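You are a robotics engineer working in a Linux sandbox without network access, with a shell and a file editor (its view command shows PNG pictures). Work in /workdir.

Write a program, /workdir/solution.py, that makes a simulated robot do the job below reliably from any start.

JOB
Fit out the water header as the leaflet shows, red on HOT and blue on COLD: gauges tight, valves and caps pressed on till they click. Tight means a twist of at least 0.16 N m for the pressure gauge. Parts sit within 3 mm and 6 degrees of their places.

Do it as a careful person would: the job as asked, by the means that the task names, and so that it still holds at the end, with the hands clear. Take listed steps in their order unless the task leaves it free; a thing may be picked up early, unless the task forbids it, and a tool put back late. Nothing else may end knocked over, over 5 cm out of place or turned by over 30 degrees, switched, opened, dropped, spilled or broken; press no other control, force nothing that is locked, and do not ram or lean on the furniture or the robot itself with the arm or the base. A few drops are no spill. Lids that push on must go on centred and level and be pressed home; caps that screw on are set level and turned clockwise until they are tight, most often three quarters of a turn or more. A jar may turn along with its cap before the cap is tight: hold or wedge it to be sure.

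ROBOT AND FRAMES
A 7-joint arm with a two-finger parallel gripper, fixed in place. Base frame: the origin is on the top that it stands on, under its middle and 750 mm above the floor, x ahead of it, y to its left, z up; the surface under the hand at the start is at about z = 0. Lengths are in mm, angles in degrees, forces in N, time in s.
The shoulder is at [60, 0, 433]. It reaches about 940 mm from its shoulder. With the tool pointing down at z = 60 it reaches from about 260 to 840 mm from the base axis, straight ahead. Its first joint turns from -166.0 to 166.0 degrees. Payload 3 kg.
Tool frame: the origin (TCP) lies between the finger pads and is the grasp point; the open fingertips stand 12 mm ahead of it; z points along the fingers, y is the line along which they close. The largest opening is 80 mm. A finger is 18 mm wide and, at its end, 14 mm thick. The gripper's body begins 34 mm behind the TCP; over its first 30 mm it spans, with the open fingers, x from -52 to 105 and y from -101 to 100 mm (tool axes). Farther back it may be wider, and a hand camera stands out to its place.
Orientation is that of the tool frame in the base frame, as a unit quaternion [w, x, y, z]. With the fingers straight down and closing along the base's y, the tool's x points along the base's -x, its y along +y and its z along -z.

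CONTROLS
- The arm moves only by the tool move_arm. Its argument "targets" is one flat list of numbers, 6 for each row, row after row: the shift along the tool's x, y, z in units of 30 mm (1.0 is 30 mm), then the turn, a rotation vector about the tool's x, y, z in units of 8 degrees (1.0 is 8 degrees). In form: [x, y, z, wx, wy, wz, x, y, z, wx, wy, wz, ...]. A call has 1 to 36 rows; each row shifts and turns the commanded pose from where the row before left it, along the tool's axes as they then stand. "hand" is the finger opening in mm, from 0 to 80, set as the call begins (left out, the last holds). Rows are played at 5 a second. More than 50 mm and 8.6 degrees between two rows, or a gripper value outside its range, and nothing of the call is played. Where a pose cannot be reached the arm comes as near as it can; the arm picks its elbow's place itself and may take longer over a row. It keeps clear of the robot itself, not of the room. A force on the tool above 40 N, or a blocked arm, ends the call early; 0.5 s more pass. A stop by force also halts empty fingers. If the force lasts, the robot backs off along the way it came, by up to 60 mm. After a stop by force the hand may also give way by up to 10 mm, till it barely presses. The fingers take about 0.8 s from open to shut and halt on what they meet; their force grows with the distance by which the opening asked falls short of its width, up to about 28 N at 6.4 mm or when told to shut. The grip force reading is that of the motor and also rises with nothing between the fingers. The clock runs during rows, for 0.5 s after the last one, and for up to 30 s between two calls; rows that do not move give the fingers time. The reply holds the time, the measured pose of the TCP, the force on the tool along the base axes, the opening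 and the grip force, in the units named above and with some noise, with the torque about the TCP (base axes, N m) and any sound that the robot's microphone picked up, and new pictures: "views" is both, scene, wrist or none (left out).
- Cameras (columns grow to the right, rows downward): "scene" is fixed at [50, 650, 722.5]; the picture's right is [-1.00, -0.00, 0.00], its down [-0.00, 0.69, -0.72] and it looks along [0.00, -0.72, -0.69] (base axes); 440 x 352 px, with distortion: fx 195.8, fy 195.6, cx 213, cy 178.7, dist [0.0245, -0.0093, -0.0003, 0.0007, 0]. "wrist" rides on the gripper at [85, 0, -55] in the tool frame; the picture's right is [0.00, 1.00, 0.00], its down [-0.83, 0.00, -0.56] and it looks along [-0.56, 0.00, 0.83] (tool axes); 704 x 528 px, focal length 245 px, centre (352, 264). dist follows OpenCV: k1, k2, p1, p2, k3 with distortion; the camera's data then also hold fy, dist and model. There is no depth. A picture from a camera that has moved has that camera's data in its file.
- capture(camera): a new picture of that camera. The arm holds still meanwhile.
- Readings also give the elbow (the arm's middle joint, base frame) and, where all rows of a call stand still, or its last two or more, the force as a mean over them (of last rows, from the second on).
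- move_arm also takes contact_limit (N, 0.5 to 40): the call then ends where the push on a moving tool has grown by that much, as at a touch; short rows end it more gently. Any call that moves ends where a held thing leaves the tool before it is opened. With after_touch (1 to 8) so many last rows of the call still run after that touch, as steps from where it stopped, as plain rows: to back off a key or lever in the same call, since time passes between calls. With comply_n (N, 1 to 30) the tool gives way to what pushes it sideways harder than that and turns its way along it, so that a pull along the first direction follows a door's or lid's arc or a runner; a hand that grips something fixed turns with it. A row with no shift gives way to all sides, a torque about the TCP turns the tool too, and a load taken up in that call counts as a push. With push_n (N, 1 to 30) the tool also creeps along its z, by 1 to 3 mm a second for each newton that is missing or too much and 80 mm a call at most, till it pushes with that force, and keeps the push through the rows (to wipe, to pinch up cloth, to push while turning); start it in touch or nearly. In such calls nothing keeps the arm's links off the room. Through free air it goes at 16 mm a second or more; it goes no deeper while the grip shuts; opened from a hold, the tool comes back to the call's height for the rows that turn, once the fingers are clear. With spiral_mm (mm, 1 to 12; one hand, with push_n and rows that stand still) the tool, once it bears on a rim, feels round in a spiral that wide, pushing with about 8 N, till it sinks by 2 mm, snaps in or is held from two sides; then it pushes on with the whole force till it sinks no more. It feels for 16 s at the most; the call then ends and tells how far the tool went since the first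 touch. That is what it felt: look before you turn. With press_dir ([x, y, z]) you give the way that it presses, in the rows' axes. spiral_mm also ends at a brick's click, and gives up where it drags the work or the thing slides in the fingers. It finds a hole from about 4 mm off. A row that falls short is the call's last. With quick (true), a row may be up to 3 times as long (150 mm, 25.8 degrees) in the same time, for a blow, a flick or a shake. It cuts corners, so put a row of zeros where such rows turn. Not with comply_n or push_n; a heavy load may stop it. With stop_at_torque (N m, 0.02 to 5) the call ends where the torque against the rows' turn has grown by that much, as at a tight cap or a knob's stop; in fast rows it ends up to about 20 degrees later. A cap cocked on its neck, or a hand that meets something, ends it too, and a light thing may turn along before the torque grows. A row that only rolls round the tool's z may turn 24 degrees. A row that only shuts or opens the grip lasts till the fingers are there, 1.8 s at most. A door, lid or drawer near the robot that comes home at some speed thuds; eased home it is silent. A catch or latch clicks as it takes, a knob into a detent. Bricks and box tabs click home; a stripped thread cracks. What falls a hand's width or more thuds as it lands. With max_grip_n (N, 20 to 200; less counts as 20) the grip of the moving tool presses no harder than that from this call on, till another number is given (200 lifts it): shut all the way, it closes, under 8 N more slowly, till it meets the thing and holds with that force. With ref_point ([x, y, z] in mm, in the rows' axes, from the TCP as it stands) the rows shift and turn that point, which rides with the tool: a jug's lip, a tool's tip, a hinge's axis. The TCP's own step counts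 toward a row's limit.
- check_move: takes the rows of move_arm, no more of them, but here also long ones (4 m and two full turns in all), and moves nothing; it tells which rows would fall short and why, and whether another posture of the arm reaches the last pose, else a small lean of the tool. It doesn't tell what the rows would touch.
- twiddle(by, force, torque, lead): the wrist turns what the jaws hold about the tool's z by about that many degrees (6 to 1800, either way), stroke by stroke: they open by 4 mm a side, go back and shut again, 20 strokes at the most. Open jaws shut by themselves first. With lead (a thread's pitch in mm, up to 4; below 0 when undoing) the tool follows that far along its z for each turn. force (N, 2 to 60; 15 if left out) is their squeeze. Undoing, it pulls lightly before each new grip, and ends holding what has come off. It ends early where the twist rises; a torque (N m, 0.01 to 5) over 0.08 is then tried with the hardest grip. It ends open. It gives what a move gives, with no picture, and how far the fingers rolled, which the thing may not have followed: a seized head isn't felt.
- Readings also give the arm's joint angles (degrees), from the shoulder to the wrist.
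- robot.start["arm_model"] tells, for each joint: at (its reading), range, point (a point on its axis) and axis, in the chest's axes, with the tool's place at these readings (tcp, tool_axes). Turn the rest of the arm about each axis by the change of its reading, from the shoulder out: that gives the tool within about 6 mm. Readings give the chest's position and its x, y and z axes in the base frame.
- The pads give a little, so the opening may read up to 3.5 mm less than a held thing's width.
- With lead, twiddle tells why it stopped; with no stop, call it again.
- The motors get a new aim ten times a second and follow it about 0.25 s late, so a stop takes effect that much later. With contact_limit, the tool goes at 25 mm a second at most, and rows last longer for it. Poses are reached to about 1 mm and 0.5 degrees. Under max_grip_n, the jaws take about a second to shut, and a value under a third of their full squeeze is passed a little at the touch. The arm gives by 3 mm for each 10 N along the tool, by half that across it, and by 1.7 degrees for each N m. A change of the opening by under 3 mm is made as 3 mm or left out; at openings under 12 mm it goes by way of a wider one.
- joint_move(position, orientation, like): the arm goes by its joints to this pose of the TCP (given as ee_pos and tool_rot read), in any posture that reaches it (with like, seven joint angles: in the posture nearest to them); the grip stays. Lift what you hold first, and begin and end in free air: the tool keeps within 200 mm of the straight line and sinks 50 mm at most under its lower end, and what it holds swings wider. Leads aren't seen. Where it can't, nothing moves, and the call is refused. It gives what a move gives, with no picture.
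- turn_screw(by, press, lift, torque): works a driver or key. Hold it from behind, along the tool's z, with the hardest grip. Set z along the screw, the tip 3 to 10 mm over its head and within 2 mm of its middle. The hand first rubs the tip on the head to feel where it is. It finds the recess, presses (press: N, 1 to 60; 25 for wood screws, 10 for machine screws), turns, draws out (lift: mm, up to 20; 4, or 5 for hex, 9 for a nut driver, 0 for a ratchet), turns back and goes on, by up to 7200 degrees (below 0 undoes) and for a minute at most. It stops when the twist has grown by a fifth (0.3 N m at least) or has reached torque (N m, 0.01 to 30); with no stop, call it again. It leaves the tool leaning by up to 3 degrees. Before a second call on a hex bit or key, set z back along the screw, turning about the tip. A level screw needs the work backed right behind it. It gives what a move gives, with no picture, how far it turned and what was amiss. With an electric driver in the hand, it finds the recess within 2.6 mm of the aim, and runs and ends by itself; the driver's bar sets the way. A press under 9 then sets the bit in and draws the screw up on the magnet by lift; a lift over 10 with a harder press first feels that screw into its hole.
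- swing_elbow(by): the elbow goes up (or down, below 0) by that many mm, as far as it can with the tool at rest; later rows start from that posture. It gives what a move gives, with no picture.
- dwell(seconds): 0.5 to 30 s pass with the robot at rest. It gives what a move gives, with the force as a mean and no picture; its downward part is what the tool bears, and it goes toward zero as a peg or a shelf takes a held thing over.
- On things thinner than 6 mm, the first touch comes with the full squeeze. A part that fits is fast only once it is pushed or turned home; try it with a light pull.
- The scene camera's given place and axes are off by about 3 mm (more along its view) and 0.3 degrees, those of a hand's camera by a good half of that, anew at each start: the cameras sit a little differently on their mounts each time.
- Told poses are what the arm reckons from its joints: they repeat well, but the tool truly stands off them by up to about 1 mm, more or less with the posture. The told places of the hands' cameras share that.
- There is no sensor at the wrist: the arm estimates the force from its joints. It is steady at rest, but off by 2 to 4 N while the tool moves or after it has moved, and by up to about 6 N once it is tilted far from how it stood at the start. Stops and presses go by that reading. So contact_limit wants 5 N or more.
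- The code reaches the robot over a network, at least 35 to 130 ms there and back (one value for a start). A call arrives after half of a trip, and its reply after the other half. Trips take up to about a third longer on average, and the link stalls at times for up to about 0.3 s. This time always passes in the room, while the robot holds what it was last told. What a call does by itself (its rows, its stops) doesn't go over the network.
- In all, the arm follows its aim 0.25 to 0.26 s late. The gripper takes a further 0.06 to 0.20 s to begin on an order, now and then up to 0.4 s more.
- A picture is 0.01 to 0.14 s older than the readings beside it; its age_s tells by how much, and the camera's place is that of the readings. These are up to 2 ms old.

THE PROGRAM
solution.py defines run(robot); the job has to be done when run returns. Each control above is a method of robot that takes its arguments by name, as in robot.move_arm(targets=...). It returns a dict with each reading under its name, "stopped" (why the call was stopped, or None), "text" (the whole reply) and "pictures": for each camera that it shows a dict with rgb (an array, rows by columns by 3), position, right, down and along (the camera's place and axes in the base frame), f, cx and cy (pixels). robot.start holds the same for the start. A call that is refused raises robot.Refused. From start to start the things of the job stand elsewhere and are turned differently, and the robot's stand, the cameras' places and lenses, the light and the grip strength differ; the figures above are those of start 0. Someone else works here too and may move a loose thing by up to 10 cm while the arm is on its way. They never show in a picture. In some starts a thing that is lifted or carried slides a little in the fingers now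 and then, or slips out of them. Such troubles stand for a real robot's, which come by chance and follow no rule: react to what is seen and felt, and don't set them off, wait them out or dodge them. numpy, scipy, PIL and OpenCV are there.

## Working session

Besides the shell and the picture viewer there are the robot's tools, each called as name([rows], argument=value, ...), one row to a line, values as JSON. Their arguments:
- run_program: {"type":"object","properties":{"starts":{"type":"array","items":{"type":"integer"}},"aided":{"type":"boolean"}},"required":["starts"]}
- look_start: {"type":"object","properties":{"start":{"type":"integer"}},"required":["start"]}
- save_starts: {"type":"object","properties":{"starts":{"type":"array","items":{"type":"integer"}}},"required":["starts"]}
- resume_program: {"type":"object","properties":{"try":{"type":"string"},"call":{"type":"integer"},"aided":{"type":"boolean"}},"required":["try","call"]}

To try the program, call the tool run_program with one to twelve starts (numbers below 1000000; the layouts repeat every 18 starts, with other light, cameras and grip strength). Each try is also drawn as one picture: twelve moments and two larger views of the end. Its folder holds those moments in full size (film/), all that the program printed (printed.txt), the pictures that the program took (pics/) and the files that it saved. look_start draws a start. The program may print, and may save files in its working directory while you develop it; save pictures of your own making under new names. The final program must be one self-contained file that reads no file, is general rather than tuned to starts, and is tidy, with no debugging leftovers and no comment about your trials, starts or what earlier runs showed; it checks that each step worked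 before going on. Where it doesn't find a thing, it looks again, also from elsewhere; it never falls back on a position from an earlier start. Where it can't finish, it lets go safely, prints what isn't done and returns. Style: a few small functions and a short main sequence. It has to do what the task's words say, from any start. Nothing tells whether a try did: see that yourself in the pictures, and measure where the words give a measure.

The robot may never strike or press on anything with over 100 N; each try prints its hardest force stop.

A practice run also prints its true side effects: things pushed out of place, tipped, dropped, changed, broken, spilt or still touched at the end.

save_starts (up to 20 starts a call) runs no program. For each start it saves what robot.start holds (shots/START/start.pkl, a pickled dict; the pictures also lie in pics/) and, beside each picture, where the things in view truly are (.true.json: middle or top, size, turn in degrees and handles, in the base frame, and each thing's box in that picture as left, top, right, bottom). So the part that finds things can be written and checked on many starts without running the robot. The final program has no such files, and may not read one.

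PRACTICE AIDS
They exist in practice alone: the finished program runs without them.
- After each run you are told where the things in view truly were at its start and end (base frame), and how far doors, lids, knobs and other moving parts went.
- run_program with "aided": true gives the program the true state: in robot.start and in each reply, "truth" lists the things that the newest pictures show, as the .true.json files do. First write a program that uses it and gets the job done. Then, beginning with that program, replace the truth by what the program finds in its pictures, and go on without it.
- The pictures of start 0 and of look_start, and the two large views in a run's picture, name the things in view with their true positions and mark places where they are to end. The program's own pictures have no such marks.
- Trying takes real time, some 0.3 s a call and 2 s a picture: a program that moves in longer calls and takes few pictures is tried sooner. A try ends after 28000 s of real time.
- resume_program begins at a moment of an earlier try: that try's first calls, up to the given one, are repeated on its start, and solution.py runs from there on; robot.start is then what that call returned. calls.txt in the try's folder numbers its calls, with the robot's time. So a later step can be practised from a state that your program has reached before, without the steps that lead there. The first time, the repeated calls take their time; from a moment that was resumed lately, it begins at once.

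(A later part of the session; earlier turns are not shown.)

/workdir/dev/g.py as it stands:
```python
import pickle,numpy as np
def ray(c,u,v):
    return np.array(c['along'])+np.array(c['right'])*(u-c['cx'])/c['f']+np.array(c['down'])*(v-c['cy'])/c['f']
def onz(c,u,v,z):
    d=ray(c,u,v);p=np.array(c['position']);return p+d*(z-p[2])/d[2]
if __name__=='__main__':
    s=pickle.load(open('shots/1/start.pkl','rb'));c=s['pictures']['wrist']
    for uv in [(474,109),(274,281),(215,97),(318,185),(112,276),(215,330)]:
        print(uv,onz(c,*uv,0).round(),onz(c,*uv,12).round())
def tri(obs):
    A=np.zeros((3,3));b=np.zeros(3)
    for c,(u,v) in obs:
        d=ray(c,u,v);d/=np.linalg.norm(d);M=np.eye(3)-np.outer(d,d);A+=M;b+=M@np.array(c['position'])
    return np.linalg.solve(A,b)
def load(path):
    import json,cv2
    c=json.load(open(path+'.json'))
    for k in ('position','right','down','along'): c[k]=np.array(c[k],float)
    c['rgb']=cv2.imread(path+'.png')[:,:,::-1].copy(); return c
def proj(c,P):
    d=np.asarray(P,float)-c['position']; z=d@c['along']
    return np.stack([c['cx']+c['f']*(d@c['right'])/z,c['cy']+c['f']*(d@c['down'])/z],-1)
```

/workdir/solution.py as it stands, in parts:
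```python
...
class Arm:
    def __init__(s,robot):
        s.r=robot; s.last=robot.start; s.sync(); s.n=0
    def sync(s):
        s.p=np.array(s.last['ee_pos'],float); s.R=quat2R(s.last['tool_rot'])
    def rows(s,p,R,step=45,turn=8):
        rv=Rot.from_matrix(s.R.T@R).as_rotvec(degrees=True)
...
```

```bash
cd /workdir; cut -c1-200 runs/005_start1/printed.txt | head -62 | tail -52; ls runs/005_start1/pics/*.png
```

```text
{'name': 'test cap', 'centre': [300.0, 113.0, 14.0], 'size': [26.0, 25.0, 27.0], 'yaw': 69.0, 'tilt': 0, 'foot_top_z': [0.0, 27.0]}
{'name': 'red valve', 'centre': [300.0, 361.0, 11.0], 'size': [28.0, 38.0, 57.0], 'yaw': 19.0, 'tilt': 90, 'foot_top_z': [-9.0, 32.0]}
{'name': 'test cap', 'centre': [377.0, 329.0, 14.0], 'size': [26.0, 25.0, 27.0], 'yaw': 15.0, 'tilt': 0, 'foot_top_z': [0.0, 27.0]}
{'name': 'blue valve', 'centre': [447.0, -246.0, 11.0], 'size': [28.0, 38.0, 57.0], 'yaw': 88.0, 'tilt': 90, 'foot_top_z': [-9.0, 32.0]}
{'name': 'test cap', 'centre': [544.0, -397.0, 14.0], 'size': [26.0, 25.0, 27.0], 'yaw': -176.0, 'tilt': 0, 'foot_top_z': [0.0, 27.0]}
{'name': 'blue valve', 'centre': [731.0, -274.0, 11.0], 'size': [28.0, 38.0, 57.0], 'yaw': -173.0, 'tilt': 90, 'foot_top_z': [-9.0, 32.0]}
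{'name': 'test cap', 'centre': [350.0, -115.0, 14.0], 'size': [26.0, 25.0, 27.0], 'yaw': 81.0, 'tilt': 0, 'foot_top_z': [0.0, 27.0]}
go [560. 130. 130.] err [ 0.6 -0.8  0.3] ang 0.33 F [0.1, -1.1, 2.3] gap 80.0 j [28.0, 29.2, -11.4, 131.5, 16.4, 20.8, -40.4] None
{'name': 'red pipe stub', 'centre': [271.0, 188.0, 45.0], 'size': [16.0, 16.0, 80.0], 'yaw': -70.0, 'tilt': 0, 'foot_top_z': [5.0, 85.0]}
{'name': 'red pipe stub', 'centre': [255.0, 235.0, 45.0], 'size': [16.0, 16.0, 80.0], 'yaw': -70.0, 'tilt': 0, 'foot_top_z': [5.0, 85.0]}
{'name': 'red pipe stub', 'centre': [238.0, 282.0, 45.0], 'size': [16.0, 16.0, 80.0], 'yaw': -70.0, 'tilt': 0, 'foot_top_z': [5.0, 85.0]}
{'name': 'blue pipe stub', 'centre': [614.0, -107.0, 45.0], 'size': [16.0, 16.0, 80.0], 'yaw': -14.0, 'tilt': 0, 'foot_top_z': [5.0, 85.0]}
{'name': 'blue pipe stub', 'centre': [662.0, -119.0, 45.0], 'size': [16.0, 16.0, 80.0], 'yaw': -14.0, 'tilt': 0, 'foot_top_z': [5.0, 85.0]}
{'name': 'blue pipe stub', 'centre': [711.0, -131.0, 45.0], 'size': [16.0, 16.0, 80.0], 'yaw': -14.0, 'tilt': 0, 'foot_top_z': [5.0, 85.0]}
{'name': 'red valve', 'centre': [351.0, 65.0, 11.0], 'size': [28.0, 38.0, 57.0], 'yaw': 16.0, 'tilt': 90, 'foot_top_z': [-9.0, 32.0]}
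{'name': 'test cap', 'centre': [148.0, 311.0, 14.0], 'size': [26.0, 25.0, 27.0], 'yaw': -118.0, 'tilt': 0, 'foot_top_z': [0.0, 27.0]}
{'name': 'red valve', 'centre': [261.0, 459.0, 11.0], 'size': [28.0, 38.0, 57.0], 'yaw': -163.0, 'tilt': 90, 'foot_top_z': [-9.0, 32.0]}
{'name': 'test cap', 'centre': [300.0, 113.0, 14.0], 'size': [26.0, 25.0, 27.0], 'yaw': 69.0, 'tilt': 0, 'foot_top_z': [0.0, 27.0]}
{'name': 'red valve', 'centre': [300.0, 361.0, 11.0], 'size': [28.0, 38.0, 57.0], 'yaw': 19.0, 'tilt': 90, 'foot_top_z': [-9.0, 32.0]}
{'name': 'test cap', 'centre': [377.0, 329.0, 14.0], 'size': [26.0, 25.0, 27.0], 'yaw': 15.0, 'tilt': 0, 'foot_top_z': [0.0, 27.0]}
{'name': 'blue valve', 'centre': [447.0, -246.0, 11.0], 'size': [28.0, 38.0, 57.0], 'yaw': 88.0, 'tilt': 90, 'foot_top_z': [-9.0, 32.0]}
{'name': 'test cap', 'centre': [544.0, -397.0, 14.0], 'size': [26.0, 25.0, 27.0], 'yaw': -176.0, 'tilt': 0, 'foot_top_z': [0.0, 27.0]}
{'name': 'blue valve', 'centre': [731.0, -274.0, 11.0], 'size': [28.0, 38.0, 57.0], 'yaw': -173.0, 'tilt': 90, 'foot_top_z': [-9.0, 32.0]}
{'name': 'test cap', 'centre': [350.0, -115.0, 14.0], 'size': [26.0, 25.0, 27.0], 'yaw': 81.0, 'tilt': 0, 'foot_top_z': [0.0, 27.0]}
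go [450.   0. 250.] err [ 0.3 -0.5 -0.3] ang 0.34 F [0.2, -0.7, 0.7] gap 80.0 j [30.9, -7.3, -32.6, 157.9, -7.9, 28.3, 5.7] None
go [ 400. -330.  250.] err [-0.1 -0.4 -0.2] ang 0.32 F [-0.6, 0.7, 1.4] gap 80.0 j [10.3, 9.8, -53.1, 142.0, 14.7, 33.1, -15.0] None
go [ 400. -330.  250.] err [ 0.  -0.1 -0.4] ang 0.21 F [-0.7, 1.2, 1.3] gap 40.2 j [10.4, 9.8, -53.1, 142.0, 14.7, 33.0, -14.5] None
go [ 400. -330.  250.] err [ 0.  -0.1 -0.4] ang 0.21 F [-0.6, 1.2, 1.1] gap 16.0 j [10.4, 9.8, -53.1, 142.0, 14.7, 33.0, -14.5] None
go [ 400. -330.  250.] err [ 0.  -0.2 -0.4] ang 0.21 F [-0.7, 1.3, 1.2] gap 0.0 j [10.4, 9.8, -53.1, 142.0, 14.7, 33.0, -14.5] None
go [ 400. -400.  450.] err [ 0.   0.4 -0.1] ang 0.28 F [1.7, 1.7, 0.9] gap 40.2 j [9.8, -9.1, -57.2, 121.3, -8.4, 63.7, -43.2] None
go [ 400. -400.  450.] err [ 0.1 -0.4 -0.6] ang 0.27 F [0.3, -1.4, 1.4] gap 80.0 j [-0.5, -7.0, -47.7, 121.3, -5.7, 63.4, 44.7] None
go [ 400. -400.  150.] err [-0.3  0.  -1. ] ang 0.05 F [-1.5, 1.2, 2.1] gap 30.0 j [-17.1, 30.8, -29.1, 129.5, 33.5, 26.8, -23.1] None
go [ 330. -430.  130.] err [ 0.1 -0.2 -1.2] ang 0.26 F [-1.6, 0.1, 2.2] gap 30.0 j [-26.7, 31.9, -26.5, 131.7, 36.9, 23.5, -34.1] None
go [ 330. -430.   85.] err [ 0.4 -0.4 -0.9] ang 0.05 F [-1.0, 1.8, 0.0] gap 30.0 j [-31.3, 38.5, -20.8, 128.5, 41.4, 19.6, -37.5] None
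go [ 330. -430.    0.] err [ 0.6 -0.3 12.9] ang 0.05 F [-2.9, 4.6, 13.6] gap 30.0 j [-37.1, 49.3, -13.8, 121.8, 47.4, 14.2, -42.6] stopped in row 27: the force on the tool changed by as much as was as
PITCH 0 [330.6, -430.3, 12.9] [-2.9, 4.6, 13.6] [-0.41, 0.04, 0.06] stopped in row 27: the force on the tool changed by as much as was asked; the commanded pose now lies on the row's line, as far alon
go [ 330. -430.  130.] err [-0.1  0.2 -0.2] ang 0.11 F [-0.9, -0.4, 1.6] gap 30.0 j [-26.4, 31.8, -26.8, 131.8, 36.8, 23.4, -34.0] None
go [ 330. -430.  130.] err [ 0.4 -0.1 -0.2] ang 0.4 F [-1.9, 0.3, -0.9] gap 30.0 j [-48.7, 29.5, -0.3, 135.2, 62.5, -0.1, -61.7] None
go [ 330. -430.   85.] err [-0.6  0.2 -0.1] ang 0.3 F [-1.1, 0.8, 0.7] gap 30.0 j [-61.5, 38.2, 13.0, 130.1, 68.3, -7.9, -71.5] None
go [ 330. -430.    0.] err [-1.   1.2 14.6] ang 0.25 F [-0.8, 1.0, 2.4] gap 30.0 j [-76.2, 54.3, 26.6, 123.4, 61.1, -20.5, -74.9] stopped in row 26: the force on the tool changed by as much as was ask
PITCH 15 [329.0, -428.8, 14.6] [-0.8, 1.0, 2.4] [-0.14, -0.16, -0.02] stopped in row 26: the force on the tool changed by as much as was asked; the commanded pose now lies on the row's line, as far al
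go [ 330. -430.  130.] err [-0.8  0.1  0.4] ang 0.34 F [-1.0, 0.5, -0.6] gap 30.0 j [-47.7, 29.4, -1.3, 135.2, 63.7, 0.7, -62.5] None
go [ 330. -430.  130.] err [ 0.3 -0.4  0.2] ang 0.38 F [-1.4, 2.1, 0.6] gap 30.0 j [-96.1, 43.7, 46.8, 137.3, 55.9, -29.6, -73.0] None
go [ 330. -430.   85.] err [-0.1 -0.2  0.1] ang 0.34 F [-2.6, -0.9, -0.7] gap 30.0 j [-90.6, 48.8, 38.2, 136.5, 41.4, -31.0, -60.7] None
go [ 330. -430.    0.] err [ 0.7 -1.3 15.3] ang 0.22 F [-2.5, 0.5, 0.8] gap 30.4 j [-81.5, 57.3, 25.3, 131.5, 23.2, -32.7, -44.1] stopped in row 25: the force on the tool changed by as much as was ask
PITCH 25 [330.7, -431.3, 15.3] [-2.5, 0.5, 0.8] [0.0, -0.02, 0.06] stopped in row 25: the force on the tool changed by as much as was asked; the commanded pose now lies on the row's line, as far along
go [ 330. -430.  130.] err [-0.3  0.3 -0.3] ang 0.15 F [-2.0, 0.2, 1.1] gap 30.0 j [-81.4, 34.8, 27.6, 143.2, 29.0, -22.6, -40.9] None
go [ 330. -430.  130.] err [-0.1 -0.2  0.7] ang 7.67 F [0.4, -0.1, 0.6] gap 30.0 j [-73.7, 35.8, 13.6, 146.2, 0.0, -32.6, -14.5] None
go [ 330. -430.   85.] err [ 0.  -0.5 42.2] ang 7.67 F [0.5, -0.2, 0.5] gap 30.0 j [-73.7, 36.5, 13.5, 145.9, -0.1, -32.9, -14.6] None
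go [ 330. -430.    0.] err [ -1.7   1.1 110.4] ang 8.86 F [-1.6, 0.8, 1.0] gap 30.0 j [-77.1, 39.7, 17.2, 144.5, 3.4, -33.1, -19.5] None
PITCH 40 [328.3, -428.9, 110.4] [-1.6, 0.8, 1.0] [-0.1, -0.11, -0.07] None
go [ 330. -430.  130.] err [  9.8 -15.6 108.8] ang 9.06 F [-2.9, 0.4, 0.8] gap 30.0 j [-83.7, 15.9, 24.4, 149.3, 0.5, -14.2, -12.3] None
runs/005_start1/pics/000_scene.png
runs/005_start1/pics/000_wrist.png
runs/005_start1/pics/002_wrist.png
runs/005_start1/pics/004_wrist.png
runs/005_start1/pics/011_wrist.png
runs/005_start1/pics/014_wrist.png
runs/005_start1/pics/018_wrist.png
runs/005_start1/pics/020_scene.png
runs/005_start1/pics/022_scene.png
runs/005_start1/pics/028_scene.png
runs/005_start1/pics/034_scene.png
runs/005_start1/pics/040_scene.png
runs/005_start1/pics/046_scene.png
runs/005_start1/pics/053_scene.png
runs/005_start1/pics/059_scene.png
runs/005_start1/pics/065_scene.png
runs/005_start1/pics/071_scene.png
```

```bash
cd /workdir; python3 - <<'E'
import sys,glob; sys.path.insert(0,'dev')
from g import *
import cv2
d='runs/005_start1/pics/'
a=[cv2.resize(cv2.imread(d+n+'_wrist.png')[300:470,252:452],None,fx=3,fy=3,interpolation=cv2.INTER_CUBIC) for n in ('011','014','018')]
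a=cv2.convertScaleAbs(np.hstack(a),alpha=1.6)
b=[cv2.resize(cv2.imread(d+n+'_scene.png')[140:340,70:270],None,fx=3,fy=3,interpolation=cv2.INTER_CUBIC) for n in ('028','040','071')]
cv2.imwrite('view/a.png',np.vstack([a,np.hstack(b)]))
E
```

```text
(no output)
```

View /workdir/view/a.png

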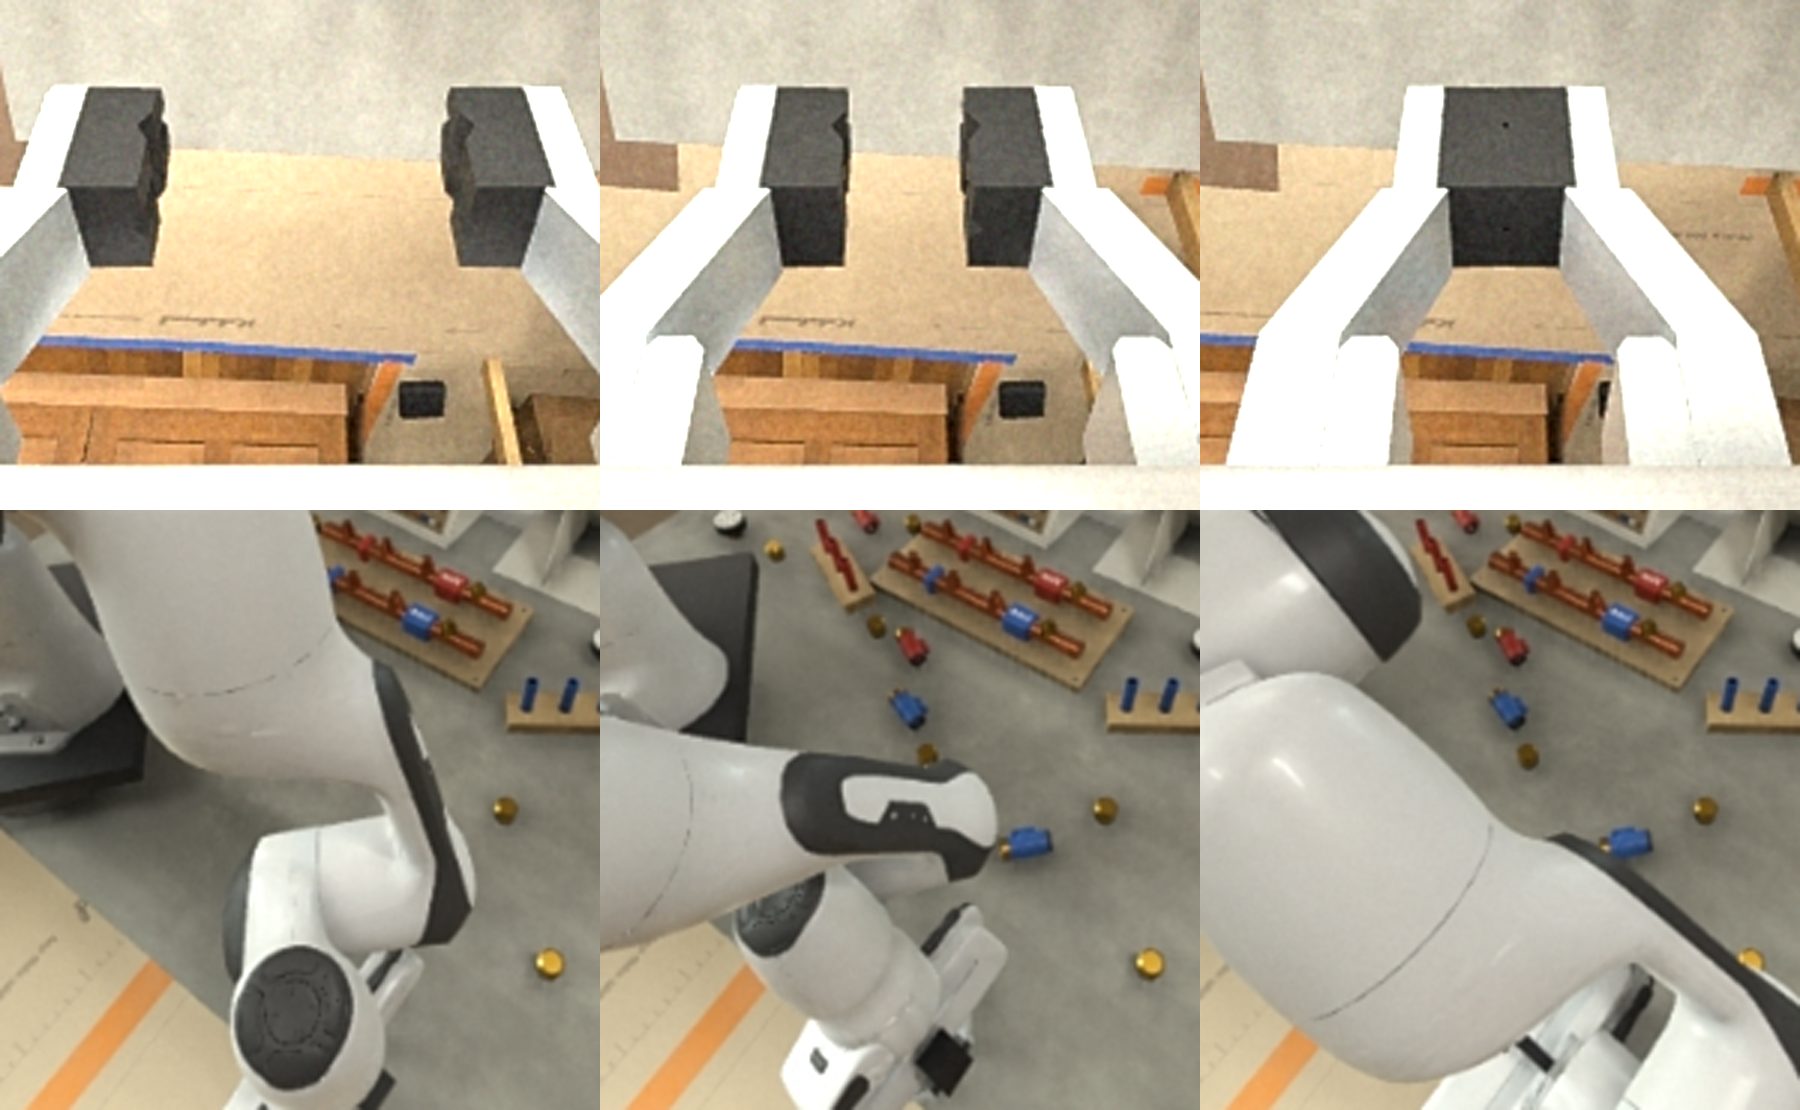

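```bash
cd /workdir; cat > dev/base.py <<'E'
import numpy as np, cv2, pickle
from scipy.spatial.transform import Rotation as Rot
np.set_printoptions(precision=2,suppress=True)
CAM=np.array([85,0,-55.]); 
def quat2R(q): return Rot.from_quat([q[1],q[2],q[3],q[0]]).as_matrix()
def R2quat(R):
    q=Rot.from_matrix(R).as_quat(); return [q[3],q[0],q[1],q[2]]
def tool(yaw,pitch=0):
    return Rot.from_euler('z',yaw,degrees=True).as_matrix()@Rot.from_euler('y',-pitch,degrees=True).as_matrix()@np.diag([-1.,1,-1])
def dirv(a): return np.array([np.cos(np.radians(a)),np.sin(np.radians(a)),0])
Z=np.array([0,0,1.])
class Arm:
    def __init__(s,robot):
        s.r=robot; s.last=robot.start
    @property
    def p(s): return np.array(s.last['ee_pos'],float)
    @property
    def R(s): return quat2R(s.last['tool_rot'])
    def rows(s,p,R,step=45,turn=8):
        rv=Rot.from_matrix(s.R.T@R).as_rotvec(degrees=True)
        n=max(1,int(np.ceil(max(np.linalg.norm(p-s.p)/step,np.linalg.norm(rv)/turn))))
        out=[];Rc=s.R
        for i in range(n):
            out.append(list(Rc.T@(p-s.p)/n/30)+list(rv/n/8))
            Rc=Rc@Rot.from_rotvec(rv/n,degrees=True).as_matrix()
        return out
    def say(s,tag):
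        l=s.last
        print(tag,'t',l['time_s'],'p',l['ee_pos'],'F',l['wrist_force'],'T',l['wrist_torque'],'gap',l['finger_gap'],l['finger_force'],'j',np.round(l['joint angles']).astype(int),l['stopped'] or '',{k:v for k,v in l.items() if k not in KNOWN})
    def go(s,p,R=None,step=45,turn=8,**k):
        p=np.array(p,float); R=s.R if R is None else R
        rows=s.rows(p,R,step,turn)
        while rows:
            part,rows=rows[:36],rows[36:]
            s.last=s.r.move_arm(targets=[float(x) for r in part for x in r],**k)
            if s.last['stopped']: break
        s.say(f'go err {s.p-p} {np.degrees(Rot.from_matrix(s.R.T@R).magnitude()):.2f}')
        return s.last
    def call(s,name,**k):
        s.last=getattr(s.r,name)(**k); s.say(name); return s.last
    def grip(s,h,**k): return s.call('move_arm',targets=[0]*6,hand=h,**k)
    def shot(s):
        s.last=s.r.capture(camera='wrist'); return s.last['pictures']['wrist']
    def truth(s,name,near):
        t=s.last['truth']; t=t['things'] if isinstance(t,dict) else t
        for x in t:
            if name in x['name'] and np.linalg.norm(np.array(x['centre'][:2])-near[:2])<50: print('   TRUE',{k:v for k,v in x.items() if k!='box'})
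KNOWN={'time_s','ee_pos','tool_rot','wrist_force','wrist_torque','finger_gap','finger_force','joint angles','elbow','chest position','chest axes','stopped','text','pictures','truth',"joints allow a turn about the tool's z of"}
E
cat dev/base.py > solution.py; cat >> solution.py <<'E'
def run(robot):
    a=Arm(robot)
    a.go([450,0,250],tool(0,0),hand=30)
    a.go([300,-400,150],tool(30,0))
    for i in range(3): a.go([300,-400,150],tool(30,0))
    a.call('dwell',seconds=1)
    for d in ([.5,0,0],[0,.5,0],[0,0,.5],[-1,0,0],[0,-1,0]):
        a.go(a.p+d,tool(30,0))
    P=np.array([300,-420,110.])
    for pitch in (35,45,55,-45,-55,-65):
        a.go(P,tool(30,pitch),turn=5)
        a.go([P[0],P[1],75],tool(30,pitch),step=20)
        r=a.go([P[0],P[1],0],tool(30,pitch),step=3,contact_limit=6)
        print('PITCH',pitch,r['ee_pos'],r['wrist_force'],r['wrist_torque'],r['stopped'])
        robot.capture(camera='scene')
        a.go(P,tool(30,pitch))
E
```

```text
(no output)
```

run_program(starts=[1], aided=true)

```text
start 1: the program ran to its end; ended at 67 s after 41 calls; force stops 0; side effects: none; picture: runs/006_start1/film.png
truly, at the start (base frame, mm): red pipe stub middle [271.0, 188.0, 45.0], turned -70.0 degrees; red pipe stub middle [255.0, 235.0, 45.0], turned -70.0 degrees; red pipe stub middle [238.0, 282.0, 45.0], turned -70.0 degrees; blue pipe stub middle [614.0, -107.0, 45.0], turned -14.0 degrees; blue pipe stub middle [662.0, -119.0, 45.0], turned -14.0 degrees; blue pipe stub middle [711.0, -131.0, 45.0], turned -14.0 degrees; red valve middle [351.0, 65.0, 11.0], turned 16.0 degrees; test cap middle [148.0, 311.0, 14.0], turned -118.0 degrees; red valve middle [261.0, 459.0, 11.0], turned -163.0 degrees; test cap middle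 [300.0, 113.0, 14.0], turned 69.0 degrees; red valve middle [300.0, 361.0, 11.0], turned 19.0 degrees; test cap middle [377.0, 329.0, 14.0], turned 15.0 degrees; blue valve middle [447.0, -246.0, 11.0], turned 88.0 degrees; test cap middle [544.0, -397.0, 14.0], turned -176.0 degrees; blue valve middle [731.0, -274.0, 11.0], turned -173.0 degrees; test cap middle [350.0, -115.0, 14.0], turned 81.0 degrees
truly, at the end (base frame, mm): red pipe stub middle [271.0, 188.0, 45.0], turned -70.0 degrees; red pipe stub middle [255.0, 235.0, 45.0], turned -70.0 degrees; red pipe stub middle [238.0, 282.0, 45.0], turned -70.0 degrees; blue pipe stub middle [614.0, -107.0, 45.0], turned -14.0 degrees; blue pipe stub middle [662.0, -119.0, 45.0], turned -14.0 degrees; blue pipe stub middle [711.0, -131.0, 45.0], turned -14.0 degrees; red valve middle [351.0, 65.0, 11.0], turned 16.0 degrees; test cap middle [148.0, 311.0, 14.0], turned -118.0 degrees; red valve middle [261.0, 459.0, 11.0], turned -163.0 degrees; test cap middle [300.0, 113.0, 14.0], turned 69.0 degrees; red valve middle [300.0, 361.0, 11.0], turned 19.0 degrees; test cap middle [544.0, -397.0, 14.0], turned -176.0 degrees; blue valve middle [731.0, -274.0, 11.0], turned -173.0 degrees; test cap middle [350.0, -115.0, 14.0], turned 81.0 degrees; blue valve middle [336.0, -38.0, 11.0], turned 23.0 degrees; pressure gauge middle [78.0, 381.0, 19.0], turned -50.0 degrees
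y as much as was asked; the commanded pose now lies on the row's line, as far along as the tool got
go err [-0.7  0.7 -0.2] 0.13 t 51.7 p [299.3, -419.3, 109.8] F [-1.3, 0.1, 0.4] T [-0.23, -0.04, 0.15] gap 30.0 0.1 j [ 16  64 -55 130  21  31 -80]  {}
go err [ 0.1 -0.7  0.6] 0.44 t 52.9 p [300.1, -420.7, 110.6] F [0.7, 0.5, -0.5] T [-0.12, 0.06, -0.06] gap 30.0 0.0 j [ 20  72 -57 126  17  38 -73]  {}
go err [-0.5  0.3 -0.1] 0.41 t 53.9 p [299.5, -419.7, 74.9] F [0.1, 0.4, -0.9] T [-0.1, 0.17, 0.03] gap 30.0 0.1 j [ 18  76 -53 124  17  37 -71]  {}
go err [ 0.9  0.9 16.9] 0.29 t 58.7 p [300.9, -419.1, 16.9] F [-2.5, 1.6, 0.6] T [-0.33, -0.2, 0.08] gap 30.0 0.0 j [ 14  81 -49 118  19  35 -68] stopped in row 21: the force on the tool changed by as much as was asked; the commanded pose now lies on the row's line, as far along as the tool got {'stopped in row 21': "the force on the tool changed by as much as was asked; the commanded pose now lies on the row's line, as far along as the tool got"}
PITCH -55 [300.9, -419.1, 16.9] [-2.5, 1.6, 0.6] [-0.33, -0.2, 0.08] stopped in row 21: the force on the tool changed by as much as was asked; the commanded pose now lies on the row's line, as far along as the tool got
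go err [ 0.1 -0.1  0.5] 0.19 t 60.0 p [300.1, -420.1, 110.5] F [-1.9, 1.4, -2.1] T [-0.32, 0.12, 0.1] gap 30.0 0.1 j [ 20  72 -57 127  16  38 -73]  {}
go err [0.4 0.  0.2] 0.22 t 61.2 p [300.4, -420.0, 110.2] F [-1.7, 1.6, -2.3] T [-0.3, -0.04, -0.14] gap 30.0 0.1 j [ 23  80 -58 123  13  44 -68]  {}
go err [-0.4  0.2 -0.7] 0.39 t 62.1 p [299.6, -419.8, 74.3] F [-2.2, 2.4, 0.5] T [-0.15, -0.09, 0.09] gap 30.0 0.0 j [ 21  82 -54 119  13  44 -65]  {}
go err [ 0.   0.6 27.8] 0.50 t 66.3 p [300.0, -419.4, 27.8] F [-1.3, 1.2, 1.6] T [-0.14, 0.01, 0.05] gap 30.0 0.1 j [ 18  87 -51 115  15  44 -63] stopped in row 18: the force on the tool changed by as much as was asked; the commanded pose now lies on the row's line, as far along as the tool got {'stopped in row 18': "the force on the tool changed by as much as was asked; the commanded pose now lies on the row's line, as far along as the tool got"}
PITCH -65 [300.0, -419.4, 27.8] [-1.3, 1.2, 1.6] [-0.14, 0.01, 0.05] stopped in row 18: the force on the tool changed by as much as was asked; the commanded pose now lies on the row's line, as far along as the tool got
go err [-0.2  0.2  0.1] 0.21 t 67.3 p [299.8, -419.8, 110.1] F [-2.0, -0.1, -3.1] T [-0.37, 0.09, 0.03] gap 30.0 0.0 j [ 23  79 -58 123  12  44 -68]  {}
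```

```bash
cd /workdir; cut -c1-190 runs/006_start1/printed.txt | head -24
```

```text
go err [0.  0.  0.1] 0.16 t 2.5 p [450.0, 0.0, 250.1] F [-0.8, 0.6, 2.0] T [-0.09, -0.01, -0.03] gap 30.0 0.0 j [ 24  -7 -25 158  -6  28   4]  {}
go err [-1.2  0.9 -0.5] 0.27 t 5.2 p [298.8, -399.1, 149.5] F [-1.1, -0.6, 1.4] T [0.0, -0.04, 0.07] gap 30.0 0.1 j [ -23   25  -30  141   35   21 -114]  {}
go err [ 0.4 -0.4  0.3] 0.40 t 6.0 p [300.4, -400.4, 150.3] F [-1.7, -0.4, 1.1] T [-0.03, -0.14, 0.01] gap 30.0 0.0 j [ -24   25  -30  140   35   22 -114]  {}
go err [-0.3  0.3  0.5] 0.35 t 6.8 p [299.7, -399.7, 150.5] F [-1.4, -0.2, 1.2] T [0.08, -0.05, 0.07] gap 30.0 0.0 j [ -24   24  -30  141   35   21 -115]  {}
go err [-0.2  0.2 -0.8] 0.23 t 7.6 p [299.8, -399.8, 149.2] F [-1.0, 0.3, 1.7] T [0.08, -0.16, 0.13] gap 30.0 0.1 j [ -24   24  -29  141   35   21 -115]  {}
dwell t 9.2 p [299.8, -399.8, 149.3] F [-0.8, 0.1, 1.6] T [0.09, -0.12, 0.14] gap 30.0 0.0 j [ -24   24  -29  141   35   21 -115]  {'mean force': [-0.93, 0.06, 1.75]}
go err [ 0.5 -0.2 -0.1] 0.37 t 10.0 p [300.8, -400.0, 149.2] F [-0.2, 0.1, 1.4] T [0.18, -0.01, 0.1] gap 30.0 0.0 j [ -23   25  -30  141   34   21 -114]  {}
go err [ 0.1 -0.3 -0.1] 0.33 t 10.8 p [300.9, -399.8, 149.1] F [-0.2, -1.3, 1.0] T [0.15, -0.13, 0.14] gap 30.0 0.0 j [ -24   25  -29  140   35   21 -114]  {}
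go err [ 0.  -0.3  0.9] 0.33 t 11.6 p [300.9, -400.1, 150.5] F [0.1, -0.9, 0.7] T [0.11, -0.04, 0.08] gap 30.0 0.0 j [ -24   24  -30  141   35   22 -114]  {}
go err [ 0.2  0.1 -0.4] 0.38 t 12.4 p [300.1, -400.0, 150.1] F [-0.1, -1.7, 1.4] T [0.08, -0.18, -0.17] gap 30.0 0.1 j [ -23   25  -30  141   34   21 -114]  {}
go err [-0.5  0.3 -0.1] 0.42 t 13.3 p [299.6, -400.7, 150.0] F [-0.1, -1.2, 2.3] T [0.09, 0.13, -0.01] gap 30.0 0.0 j [ -22   25  -31  141   37   21 -116]  {}
go err [ 0.4 -0.4 -0.3] 0.26 t 15.3 p [300.4, -420.4, 109.7] F [-0.9, 1.0, 1.8] T [-0.13, 0.05, 0.05] gap 30.0 0.1 j [ -55   33  -13  128   65   47 -153]  {}
go err [-0.7  0.5  0.1] 0.53 t 16.3 p [299.3, -419.5, 75.1] F [-1.7, 0.6, 1.2] T [-0.03, -0.11, 0.13] gap 30.0 0.0 j [ -56   38  -11  125   69   45 -156]  {}
go err [ 0.7  0.4 15.4] 0.25 t 21.5 p [300.7, -419.6, 15.4] F [0.0, 0.3, 3.0] T [-0.22, 0.21, 0.21] gap 30.0 0.0 j [ -58   48   -9  119   72   44 -161] stopped in row 23: the force on the to
PITCH 35 [300.7, -419.6, 15.4] [0.0, 0.3, 3.0] [-0.22, 0.21, 0.21] stopped in row 23: the force on the tool changed by as much as was asked; the commanded pose now lies on the row's line, as
go err [-0.7  0.8  0.2] 0.30 t 22.8 p [299.3, -419.2, 110.2] F [-1.9, 1.0, 1.4] T [-0.09, 0.09, 0.01] gap 30.0 0.0 j [ -56   33  -12  128   65   47 -154]  {}
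go err [0.4 0.1 0. ] 0.16 t 23.8 p [300.4, -419.9, 110.0] F [-2.8, 2.0, 3.0] T [-0.2, 0.14, -0.29] gap 30.0 0.0 j [ -61   35  -11  125   67   57 -157]  {}
go err [0.1 0.1 0.3] 0.33 t 24.8 p [300.1, -419.9, 75.3] F [-1.8, 1.5, 0.8] T [-0.04, -0.08, -0.13] gap 30.0 0.0 j [ -62   41  -10  122   69   56 -160]  {}
go err [-1.7 -1.6 15.3] 0.30 t 30.0 p [298.3, -421.6, 15.3] F [-1.3, -0.6, 1.9] T [-0.13, 0.07, 0.07] gap 30.0 0.1 j [ -64   50   -8  116   72   54 -164] stopped in row 23: the force on the 
PITCH 45 [298.3, -421.6, 15.3] [-1.3, -0.6, 1.9] [-0.13, 0.07, 0.07] stopped in row 23: the force on the tool changed by as much as was asked; the commanded pose now lies on the row's line, 
go err [0.4 1.5 0. ] 0.47 t 31.3 p [300.4, -418.5, 110.0] F [-1.2, 1.6, 1.5] T [-0.06, -0.11, -0.06] gap 30.0 0.1 j [ -61   35  -10  125   66   56 -157]  {}
go err [ 0.9 -0.6  0.2] 0.18 t 32.5 p [300.9, -420.6, 110.2] F [-0.6, 2.7, 2.5] T [-0.23, 0.41, -0.12] gap 30.0 0.1 j [ -67   39   -9  121   67   67 -160]  {}
go err [-0.3  0.1  0.2] 0.22 t 33.5 p [299.7, -419.9, 75.2] F [-2.6, 1.4, 1.8] T [-0.08, 0.12, 0.03] gap 30.0 0.1 j [ -67   44   -8  118   69   66 -163]  {}
go err [ 0.  -0.5 14.9] 0.21 t 38.6 p [300.0, -420.5, 14.9] F [-1.6, 1.1, 3.2] T [-0.04, 0.28, 0.05] gap 30.0 0.7 j [ -68   54   -6  112   71   64 -166] stopped in row 22: the force on the t
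```

```bash
cd /workdir; grep PITCH runs/006_start1/printed.txt | cut -c1-80; python3 - <<'E'
import sys,glob; sys.path.insert(0,'dev')
import numpy as np,cv2
fs=sorted(glob.glob('runs/006_start1/pics/*scene.png'))[1:]
b=[cv2.resize(cv2.imread(f)[180:352,80:280],None,fx=3,fy=3,interpolation=cv2.INTER_CUBIC) for f in fs]
import pickle
c=[cv2.resize(pickle.load(open(f'shots/{n}/start.pkl','rb'))['pictures']['scene']['rgb'][y:y+120,x:x+150,::-1],None,fx=4,fy=4,interpolation=cv2.INTER_CUBIC) for n,x,y in ((3,180,40),(5,190,0),(2,0,0))]
cv2.imwrite('view/a.png',np.vstack([np.hstack(b[:3]),np.hstack(c)]))
E
```

```text
PITCH 35 [300.7, -419.6, 15.4] [0.0, 0.3, 3.0] [-0.22, 0.21, 0.21] stopped in ro
PITCH 45 [298.3, -421.6, 15.3] [-1.3, -0.6, 1.9] [-0.13, 0.07, 0.07] stopped in 
PITCH 55 [300.0, -420.5, 14.9] [-1.6, 1.1, 3.2] [-0.04, 0.28, 0.05] stopped in r
PITCH -45 [300.0, -420.2, 15.3] [-1.7, 1.3, 0.6] [-0.11, -0.2, 0.05] stopped in 
PITCH -55 [300.9, -419.1, 16.9] [-2.5, 1.6, 0.6] [-0.33, -0.2, 0.08] stopped in 
PITCH -65 [300.0, -419.4, 27.8] [-1.3, 1.2, 1.6] [-0.14, 0.01, 0.05] stopped in 
```

View /workdir/view/a.png

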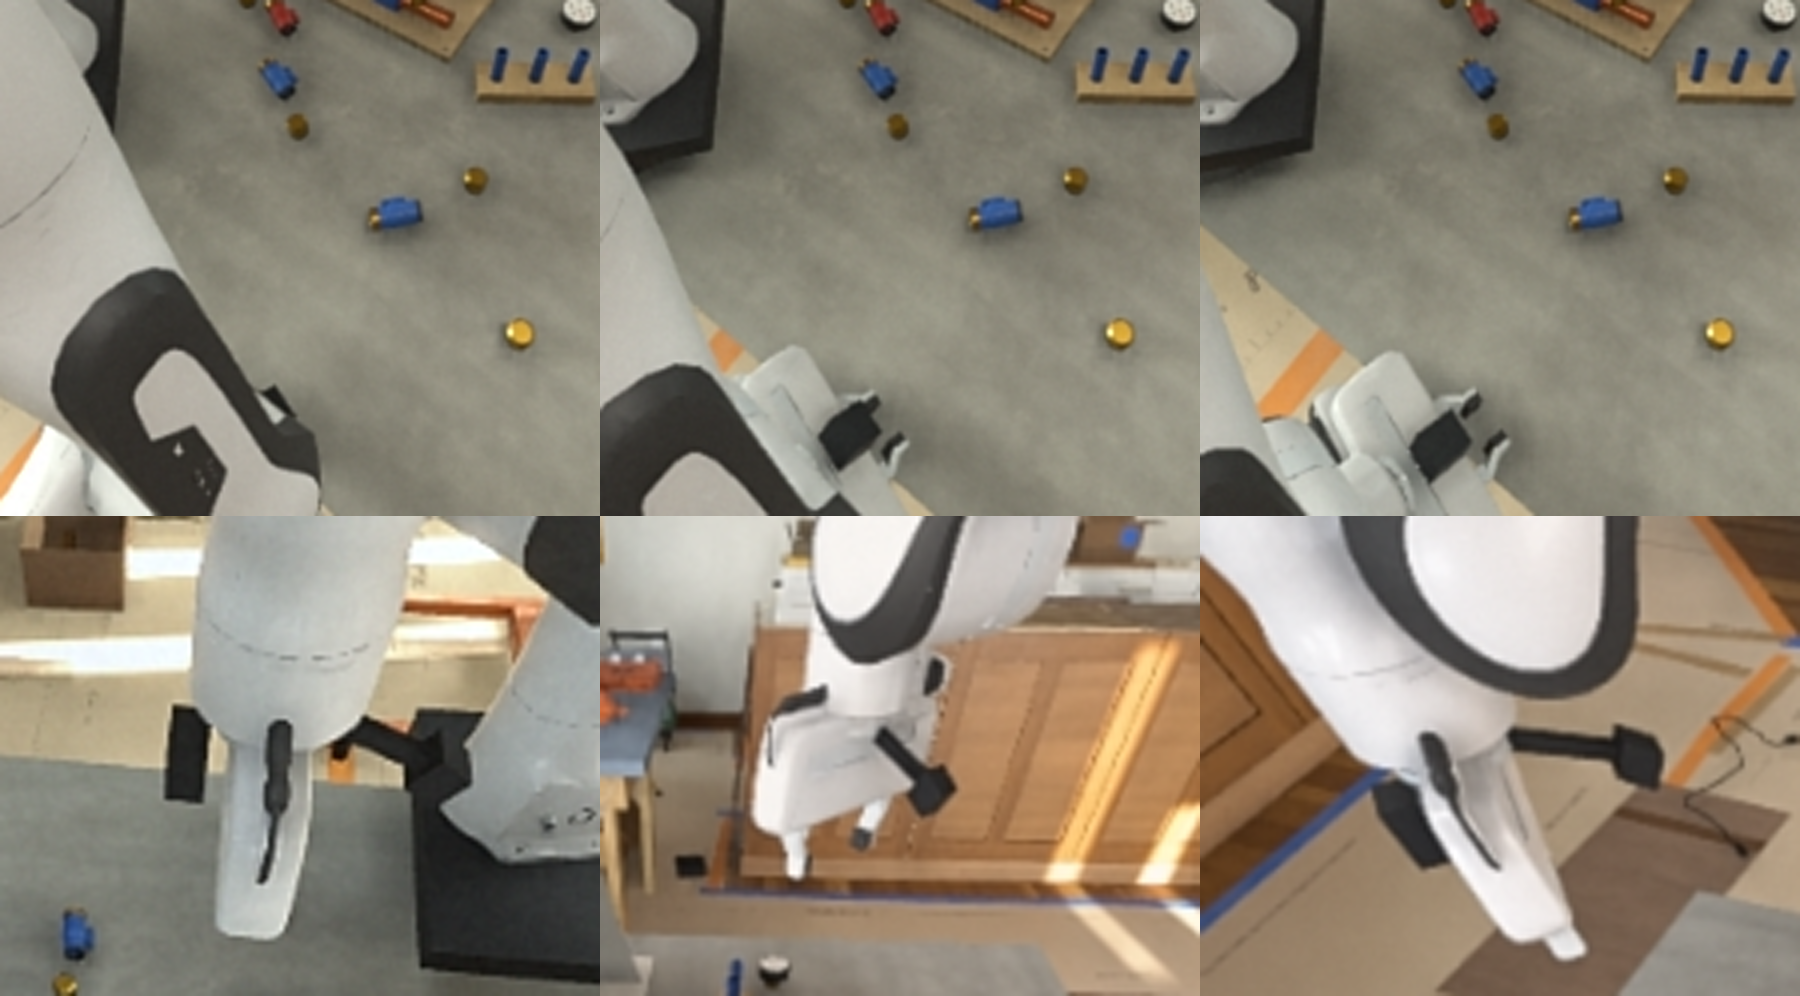

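```bash
cd /workdir; python3 - <<'E'
s=open('dev/base.py').read()
s=s.replace('''        s.r=robot; s.last=robot.start
    @property
    def p(s): return np.array(s.last['ee_pos'],float)
    @property
    def R(s): return quat2R(s.last['tool_rot'])
''','''        s.r=robot; s.last=robot.start; s.sync()
    def sync(s): s.p=np.array(s.last['ee_pos'],float); s.R=quat2R(s.last['tool_rot'])
''')
s=s.replace('''        s.say(f'go err {s.p-p} {np.degrees(Rot.from_matrix(s.R.T@R).magnitude()):.2f}')
''','''        s.sync()
        s.say(f'go err {s.p-p} {np.degrees(Rot.from_matrix(s.R.T@R).magnitude()):.2f}')
        if not s.last['stopped'] and np.linalg.norm(s.p-p)<1.5 and 'push_n' not in k: s.p,s.R=p,R
''')
s=s.replace("s.say(name); return s.last","s.say(name); (s.sync() if name=='twiddle' or 'push_n' in k else 0); return s.last")
s=s.replace("l['stopped'] or '',{k:v for k,v in l.items() if k not in KNOWN})","(l['stopped'] or '')[:60],{k:v for k,v in l.items() if k not in KNOWN and not k.startswith('stopped in')})")
open('dev/base.py','w').write(s)
E
cat dev/base.py > solution.py; cat >> solution.py <<'E'
O=np.array([452.6,169.9,0]);ex=dirv(-44.9);ey=dirv(45.1);H=45.1
def up(p,z): return np.array([p[0],p[1],z])
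def run(robot):
    a=Arm(robot)
    g=np.array([78,381,0.])
    a.go([250,380,250],tool(60),hand=70)
    a.go(up(g,120),tool(60)); a.shot()
    a.go(up(g,60)); a.shot()
    a.go(up(g,32),step=15); a.grip(0); a.shot()
    a.go(up(g,180)); a.shot()
    t=O+165*ex+42*ey
    a.go([330,300,200],tool(H)); a.go(up(t,130)); a.shot()
    a.go(up(t,103)); a.shot()
    a.go(up(t,80),step=2,contact_limit=6); a.shot(); a.truth('gauge',t)
    for i in range(3):
        a.call('twiddle',by=720,force=15,lead=1.5,torque=0.25); print(a.last['text']); a.shot(); a.truth('gauge',t)
    a.go(up(t,180),tool(H),hand=70); a.shot()
    # valve
    d=dirv(-2); c=np.array([446.85,-250.3,0])
    R=tool(-2,-45); p=up(c+d*20,16)-R[:,2]*3.7
    a.go([520,-100,200],tool(-2),hand=44)
    a.go(p+Z*60,R); a.shot()
    a.go(p,step=15); a.shot(); a.grip(0); a.shot()
    a.go(p+Z*100); a.shot()
    R=tool(50,45); s=np.array([340,-340,0.]); p=up(s,48.5+1.41)-R[:,2]*3.7
    a.go(p+Z*70,R); a.shot()
    a.go(p+Z*8); a.go(p-Z*6,step=2,contact_limit=5); a.shot()
    a.grip(50); a.shot(); a.go(a.p+Z*70); a.shot(); a.truth('valve',s)
    a.go(up(s,110),tool(-10)); a.shot(); a.truth('valve',s)
    a.go(up(s,80),tool(-10)); a.shot()
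    a.go(up(s,53),step=15); a.grip(0); a.shot()
    a.go(up(s,180)); t=O-42*ey
    a.go([450,-100,180],tool(0)); a.go(up(t,150),tool(H)); a.shot()
    a.go(up(t,126)); a.shot()
    a.go(up(t,90),step=2,contact_limit=6); a.shot(); a.truth('valve',t)
    for f in (10,15,20,25,30):
        a.call('move_arm',targets=[0]*30,push_n=f)
    a.shot(); a.truth('valve',t)
    a.grip(45); a.go(up(t,170),tool(H)); a.shot(); a.truth('valve',t)
    # stub
    s=np.array([614,-107,0.])
    a.go(up(s,150),tool(76),hand=36); a.shot(); a.go(up(s,78),step=20); a.grip(0); a.shot()
    a.go(up(s,220)); a.go(up(t,200),tool(H)); a.shot()
    a.go(up(t,184)); a.shot()
    a.go(up(t,140),step=2,contact_limit=6); a.shot(); a.truth('stub',t)
    for f in (10,15,20,25,30):
        a.call('move_arm',targets=[0]*30,push_n=f)
    a.shot(); a.truth('stub',t)
    a.grip(40); a.go(up(t,230),tool(H)); a.shot(); a.truth('stub',t)
    # cap
    s=np.array([548,-232,0.])
    a.go(up(s,200),tool(0),hand=46); a.go(up(s,70)); a.shot(); a.go(up(s,19),step=20); a.grip(0); a.shot()
    a.go(up(s,230)); a.go(up(t,215),tool(H)); a.shot()
    a.go(up(t,195)); a.shot()
    a.go(up(t,150),step=2,contact_limit=6); a.shot(); a.truth('cap',t)
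    for f in (10,15,20,25,30):
        a.call('move_arm',targets=[0]*30,push_n=f)
    a.shot(); a.truth('cap',t)
    a.grip(46); a.go(up(t,240),tool(H)); a.shot(); a.truth('cap',t)
E
```

```text
(no output)
```

run_program(starts=[1], aided=true)

```text
start 1: the program ran to its end; ended at 210 s after 110 calls; force stops 0; side effects: none; picture: runs/007_start1/film.png
truly, at the start (base frame, mm): red pipe stub middle [271.0, 188.0, 45.0], turned -70.0 degrees; red pipe stub middle [255.0, 235.0, 45.0], turned -70.0 degrees; red pipe stub middle [238.0, 282.0, 45.0], turned -70.0 degrees; blue pipe stub middle [614.0, -107.0, 45.0], turned -14.0 degrees; blue pipe stub middle [662.0, -119.0, 45.0], turned -14.0 degrees; blue pipe stub middle [711.0, -131.0, 45.0], turned -14.0 degrees; red valve middle [351.0, 65.0, 11.0], turned 16.0 degrees; test cap middle [148.0, 311.0, 14.0], turned -118.0 degrees; red valve middle [261.0, 459.0, 11.0], turned -163.0 degrees; test cap middle [300.0, 113.0, 14.0], turned 69.0 degrees; red valve middle [300.0, 361.0, 11.0], turned 19.0 degrees; test cap middle [377.0, 329.0, 14.0], turned 15.0 degrees; blue valve middle [447.0, -246.0, 11.0], turned 88.0 degrees; test cap middle [544.0, -397.0, 14.0], turned -176.0 degrees; blue valve middle [731.0, -274.0, 11.0], turned -173.0 degrees; test cap middle [350.0, -115.0, 14.0], turned 81.0 degrees
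truly, at the end (base frame, mm): red pipe stub middle [271.0, 188.0, 45.0], turned -70.0 degrees; red pipe stub middle [255.0, 235.0, 45.0], turned -70.0 degrees; red pipe stub middle [238.0, 282.0, 45.0], turned -70.0 degrees; blue pipe stub middle [367.0, 28.0, 8.0], turned 150.0 degrees; blue pipe stub middle [662.0, -119.0, 45.0], turned -14.0 degrees; blue pipe stub middle [711.0, -131.0, 45.0], turned -14.0 degrees; red valve middle [351.0, 65.0, 11.0], turned 16.0 degrees; test cap middle [148.0, 311.0, 14.0], turned -118.0 degrees; red valve middle [261.0, 459.0, 11.0], turned -163.0 degrees; test cap middle [300.0, 113.0, 14.0], turned 69.0 degrees; red valve middle [300.0, 361.0, 11.0], turned 19.0 degrees; test cap middle [377.0, 329.0, 14.0], turned 15.0 degrees; blue valve middle [457.0, 175.0, 30.0], turned 70.0 degrees; test cap middle [544.0, -397.0, 14.0], turned -176.0 degrees; blue valve middle [731.0, -274.0, 11.0], turned -173.0 degrees; test cap middle [350.0, -115.0, 14.0], turned 81.0 degrees
 [16.0, 16.0, 80.0], 'yaw': -45.0, 'tilt': 0, 'foot_top_z': [73.0, 153.0]}
go err [-0.2 -0.9  1.1] 0.53 t 187.4 p [547.8, -232.9, 201.1] F [0.8, 0.1, 0.7] T [-0.14, 0.06, -0.06] gap 46.4 0.1 j [-17  21  -8 129   5  30 -29]  {}
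go err [ 0.6 -0.6  1.1] 0.73 t 188.6 p [548.6, -232.6, 71.1] F [-0.1, -0.7, 1.7] T [0.06, 0.01, 0.22] gap 46.4 0.1 j [-20  40  -4 124   8  17 -31]  {}
go err [-0.2 -1.3  1.3] 0.67 t 190.0 p [547.8, -233.3, 20.3] F [1.5, -1.7, 2.1] T [0.06, 0.11, 0.21] gap 46.4 0.0 j [-21  48  -3 120   9  13 -32]  {}
move_arm t 191.0 p [547.8, -233.3, 20.3] F [1.5, -1.8, 2.4] T [0.06, 0.1, 0.21] gap 25.4 31.2 j [-21  48  -3 120   9  13 -32]  {'mean force': [1.59, -1.69, 2.26]}
go err [-0.6 -0.8  0.2] 0.11 t 192.7 p [547.4, -232.8, 230.2] F [1.3, 0.9, 0.1] T [-0.2, 0.08, 0.12] gap 25.4 31.7 j [-17  17  -8 130   4  34 -28]  {}
go err [1.05 0.35 0.9 ] 0.59 t 195.2 p [424.0, 140.5, 215.9] F [-1.6, 0.1, 0.4] T [0.0, -0.1, 0.07] gap 25.4 30.5 j [  7   0  14 158   1  22 -24]  {}
go err [1.95 0.05 0.3 ] 0.40 t 196.2 p [424.9, 140.2, 195.3] F [-0.7, 0.1, 0.6] T [-0.01, 0.01, 0.04] gap 25.4 30.6 j [  7   4  13 158  -4  18 -21]  {}
go err [ 0.45 -0.25 23.2 ] 0.00 t 199.5 p [423.4, 139.9, 173.2] F [0.2, 0.4, 0.4] T [-0.12, 0.05, -0.07] gap 25.4 31.3 j [  8   9  11 158  -8  14 -18] stopped in row 13: the force on the tool changed by as much  {}
move_arm t 201.2 p [424.1, 140.8, 172.7] F [0.1, 0.4, 9.0] T [-0.14, 0.08, 0.14] gap 25.4 30.8 j [  8   9  11 157  -8  13 -18]  {'mean force': [-0.08, 0.51, 8.3]}
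move_arm t 202.8 p [423.9, 141.2, 167.3] F [-0.3, 0.5, 8.2] T [0.01, 0.24, 0.07] gap 25.0 30.6 j [  9  10  10 157  -9  12 -17]  {'mean force': [0.13, 0.28, 9.79]}
move_arm t 204.4 p [423.3, 140.5, 154.5] F [0.3, -0.2, 1.9] T [0.08, -0.02, 0.03] gap 24.6 31.4 j [ 10  13   9 157 -11  10 -16]  {'mean force': [-0.13, 0.53, 7.33]}
move_arm t 206.0 p [423.3, 141.2, 131.8] F [0.4, 0.1, 1.0] T [-0.15, 0.16, 0.06] gap 24.6 31.2 j [ 13  18   5 156 -14   7 -14]  {'mean force': [0.15, 0.05, 1.54]}
move_arm t 207.6 p [423.6, 140.4, 105.9] F [0.1, -0.1, 1.8] T [-0.09, 0.09, -0.08] gap 24.6 31.1 j [ 16  23   2 154 -15   3 -12]  {'mean force': [0.23, 0.48, 1.99]}
move_arm t 208.7 p [423.6, 140.4, 105.9] F [0.0, -0.1, 2.2] T [-0.08, 0.08, -0.07] gap 45.6 0.1 j [ 16  23   2 154 -15   3 -12]  {'mean force': [-0.09, -0.02, 2.07]}
go err [-0.75  0.35  0.5 ] 0.27 t 210.1 p [422.2, 140.5, 240.5] F [-1.4, 0.0, 1.4] T [-0.16, -0.08, -0.07] gap 45.6 0.1 j [  5  -5  16 158   4  26 -26]  {}
```

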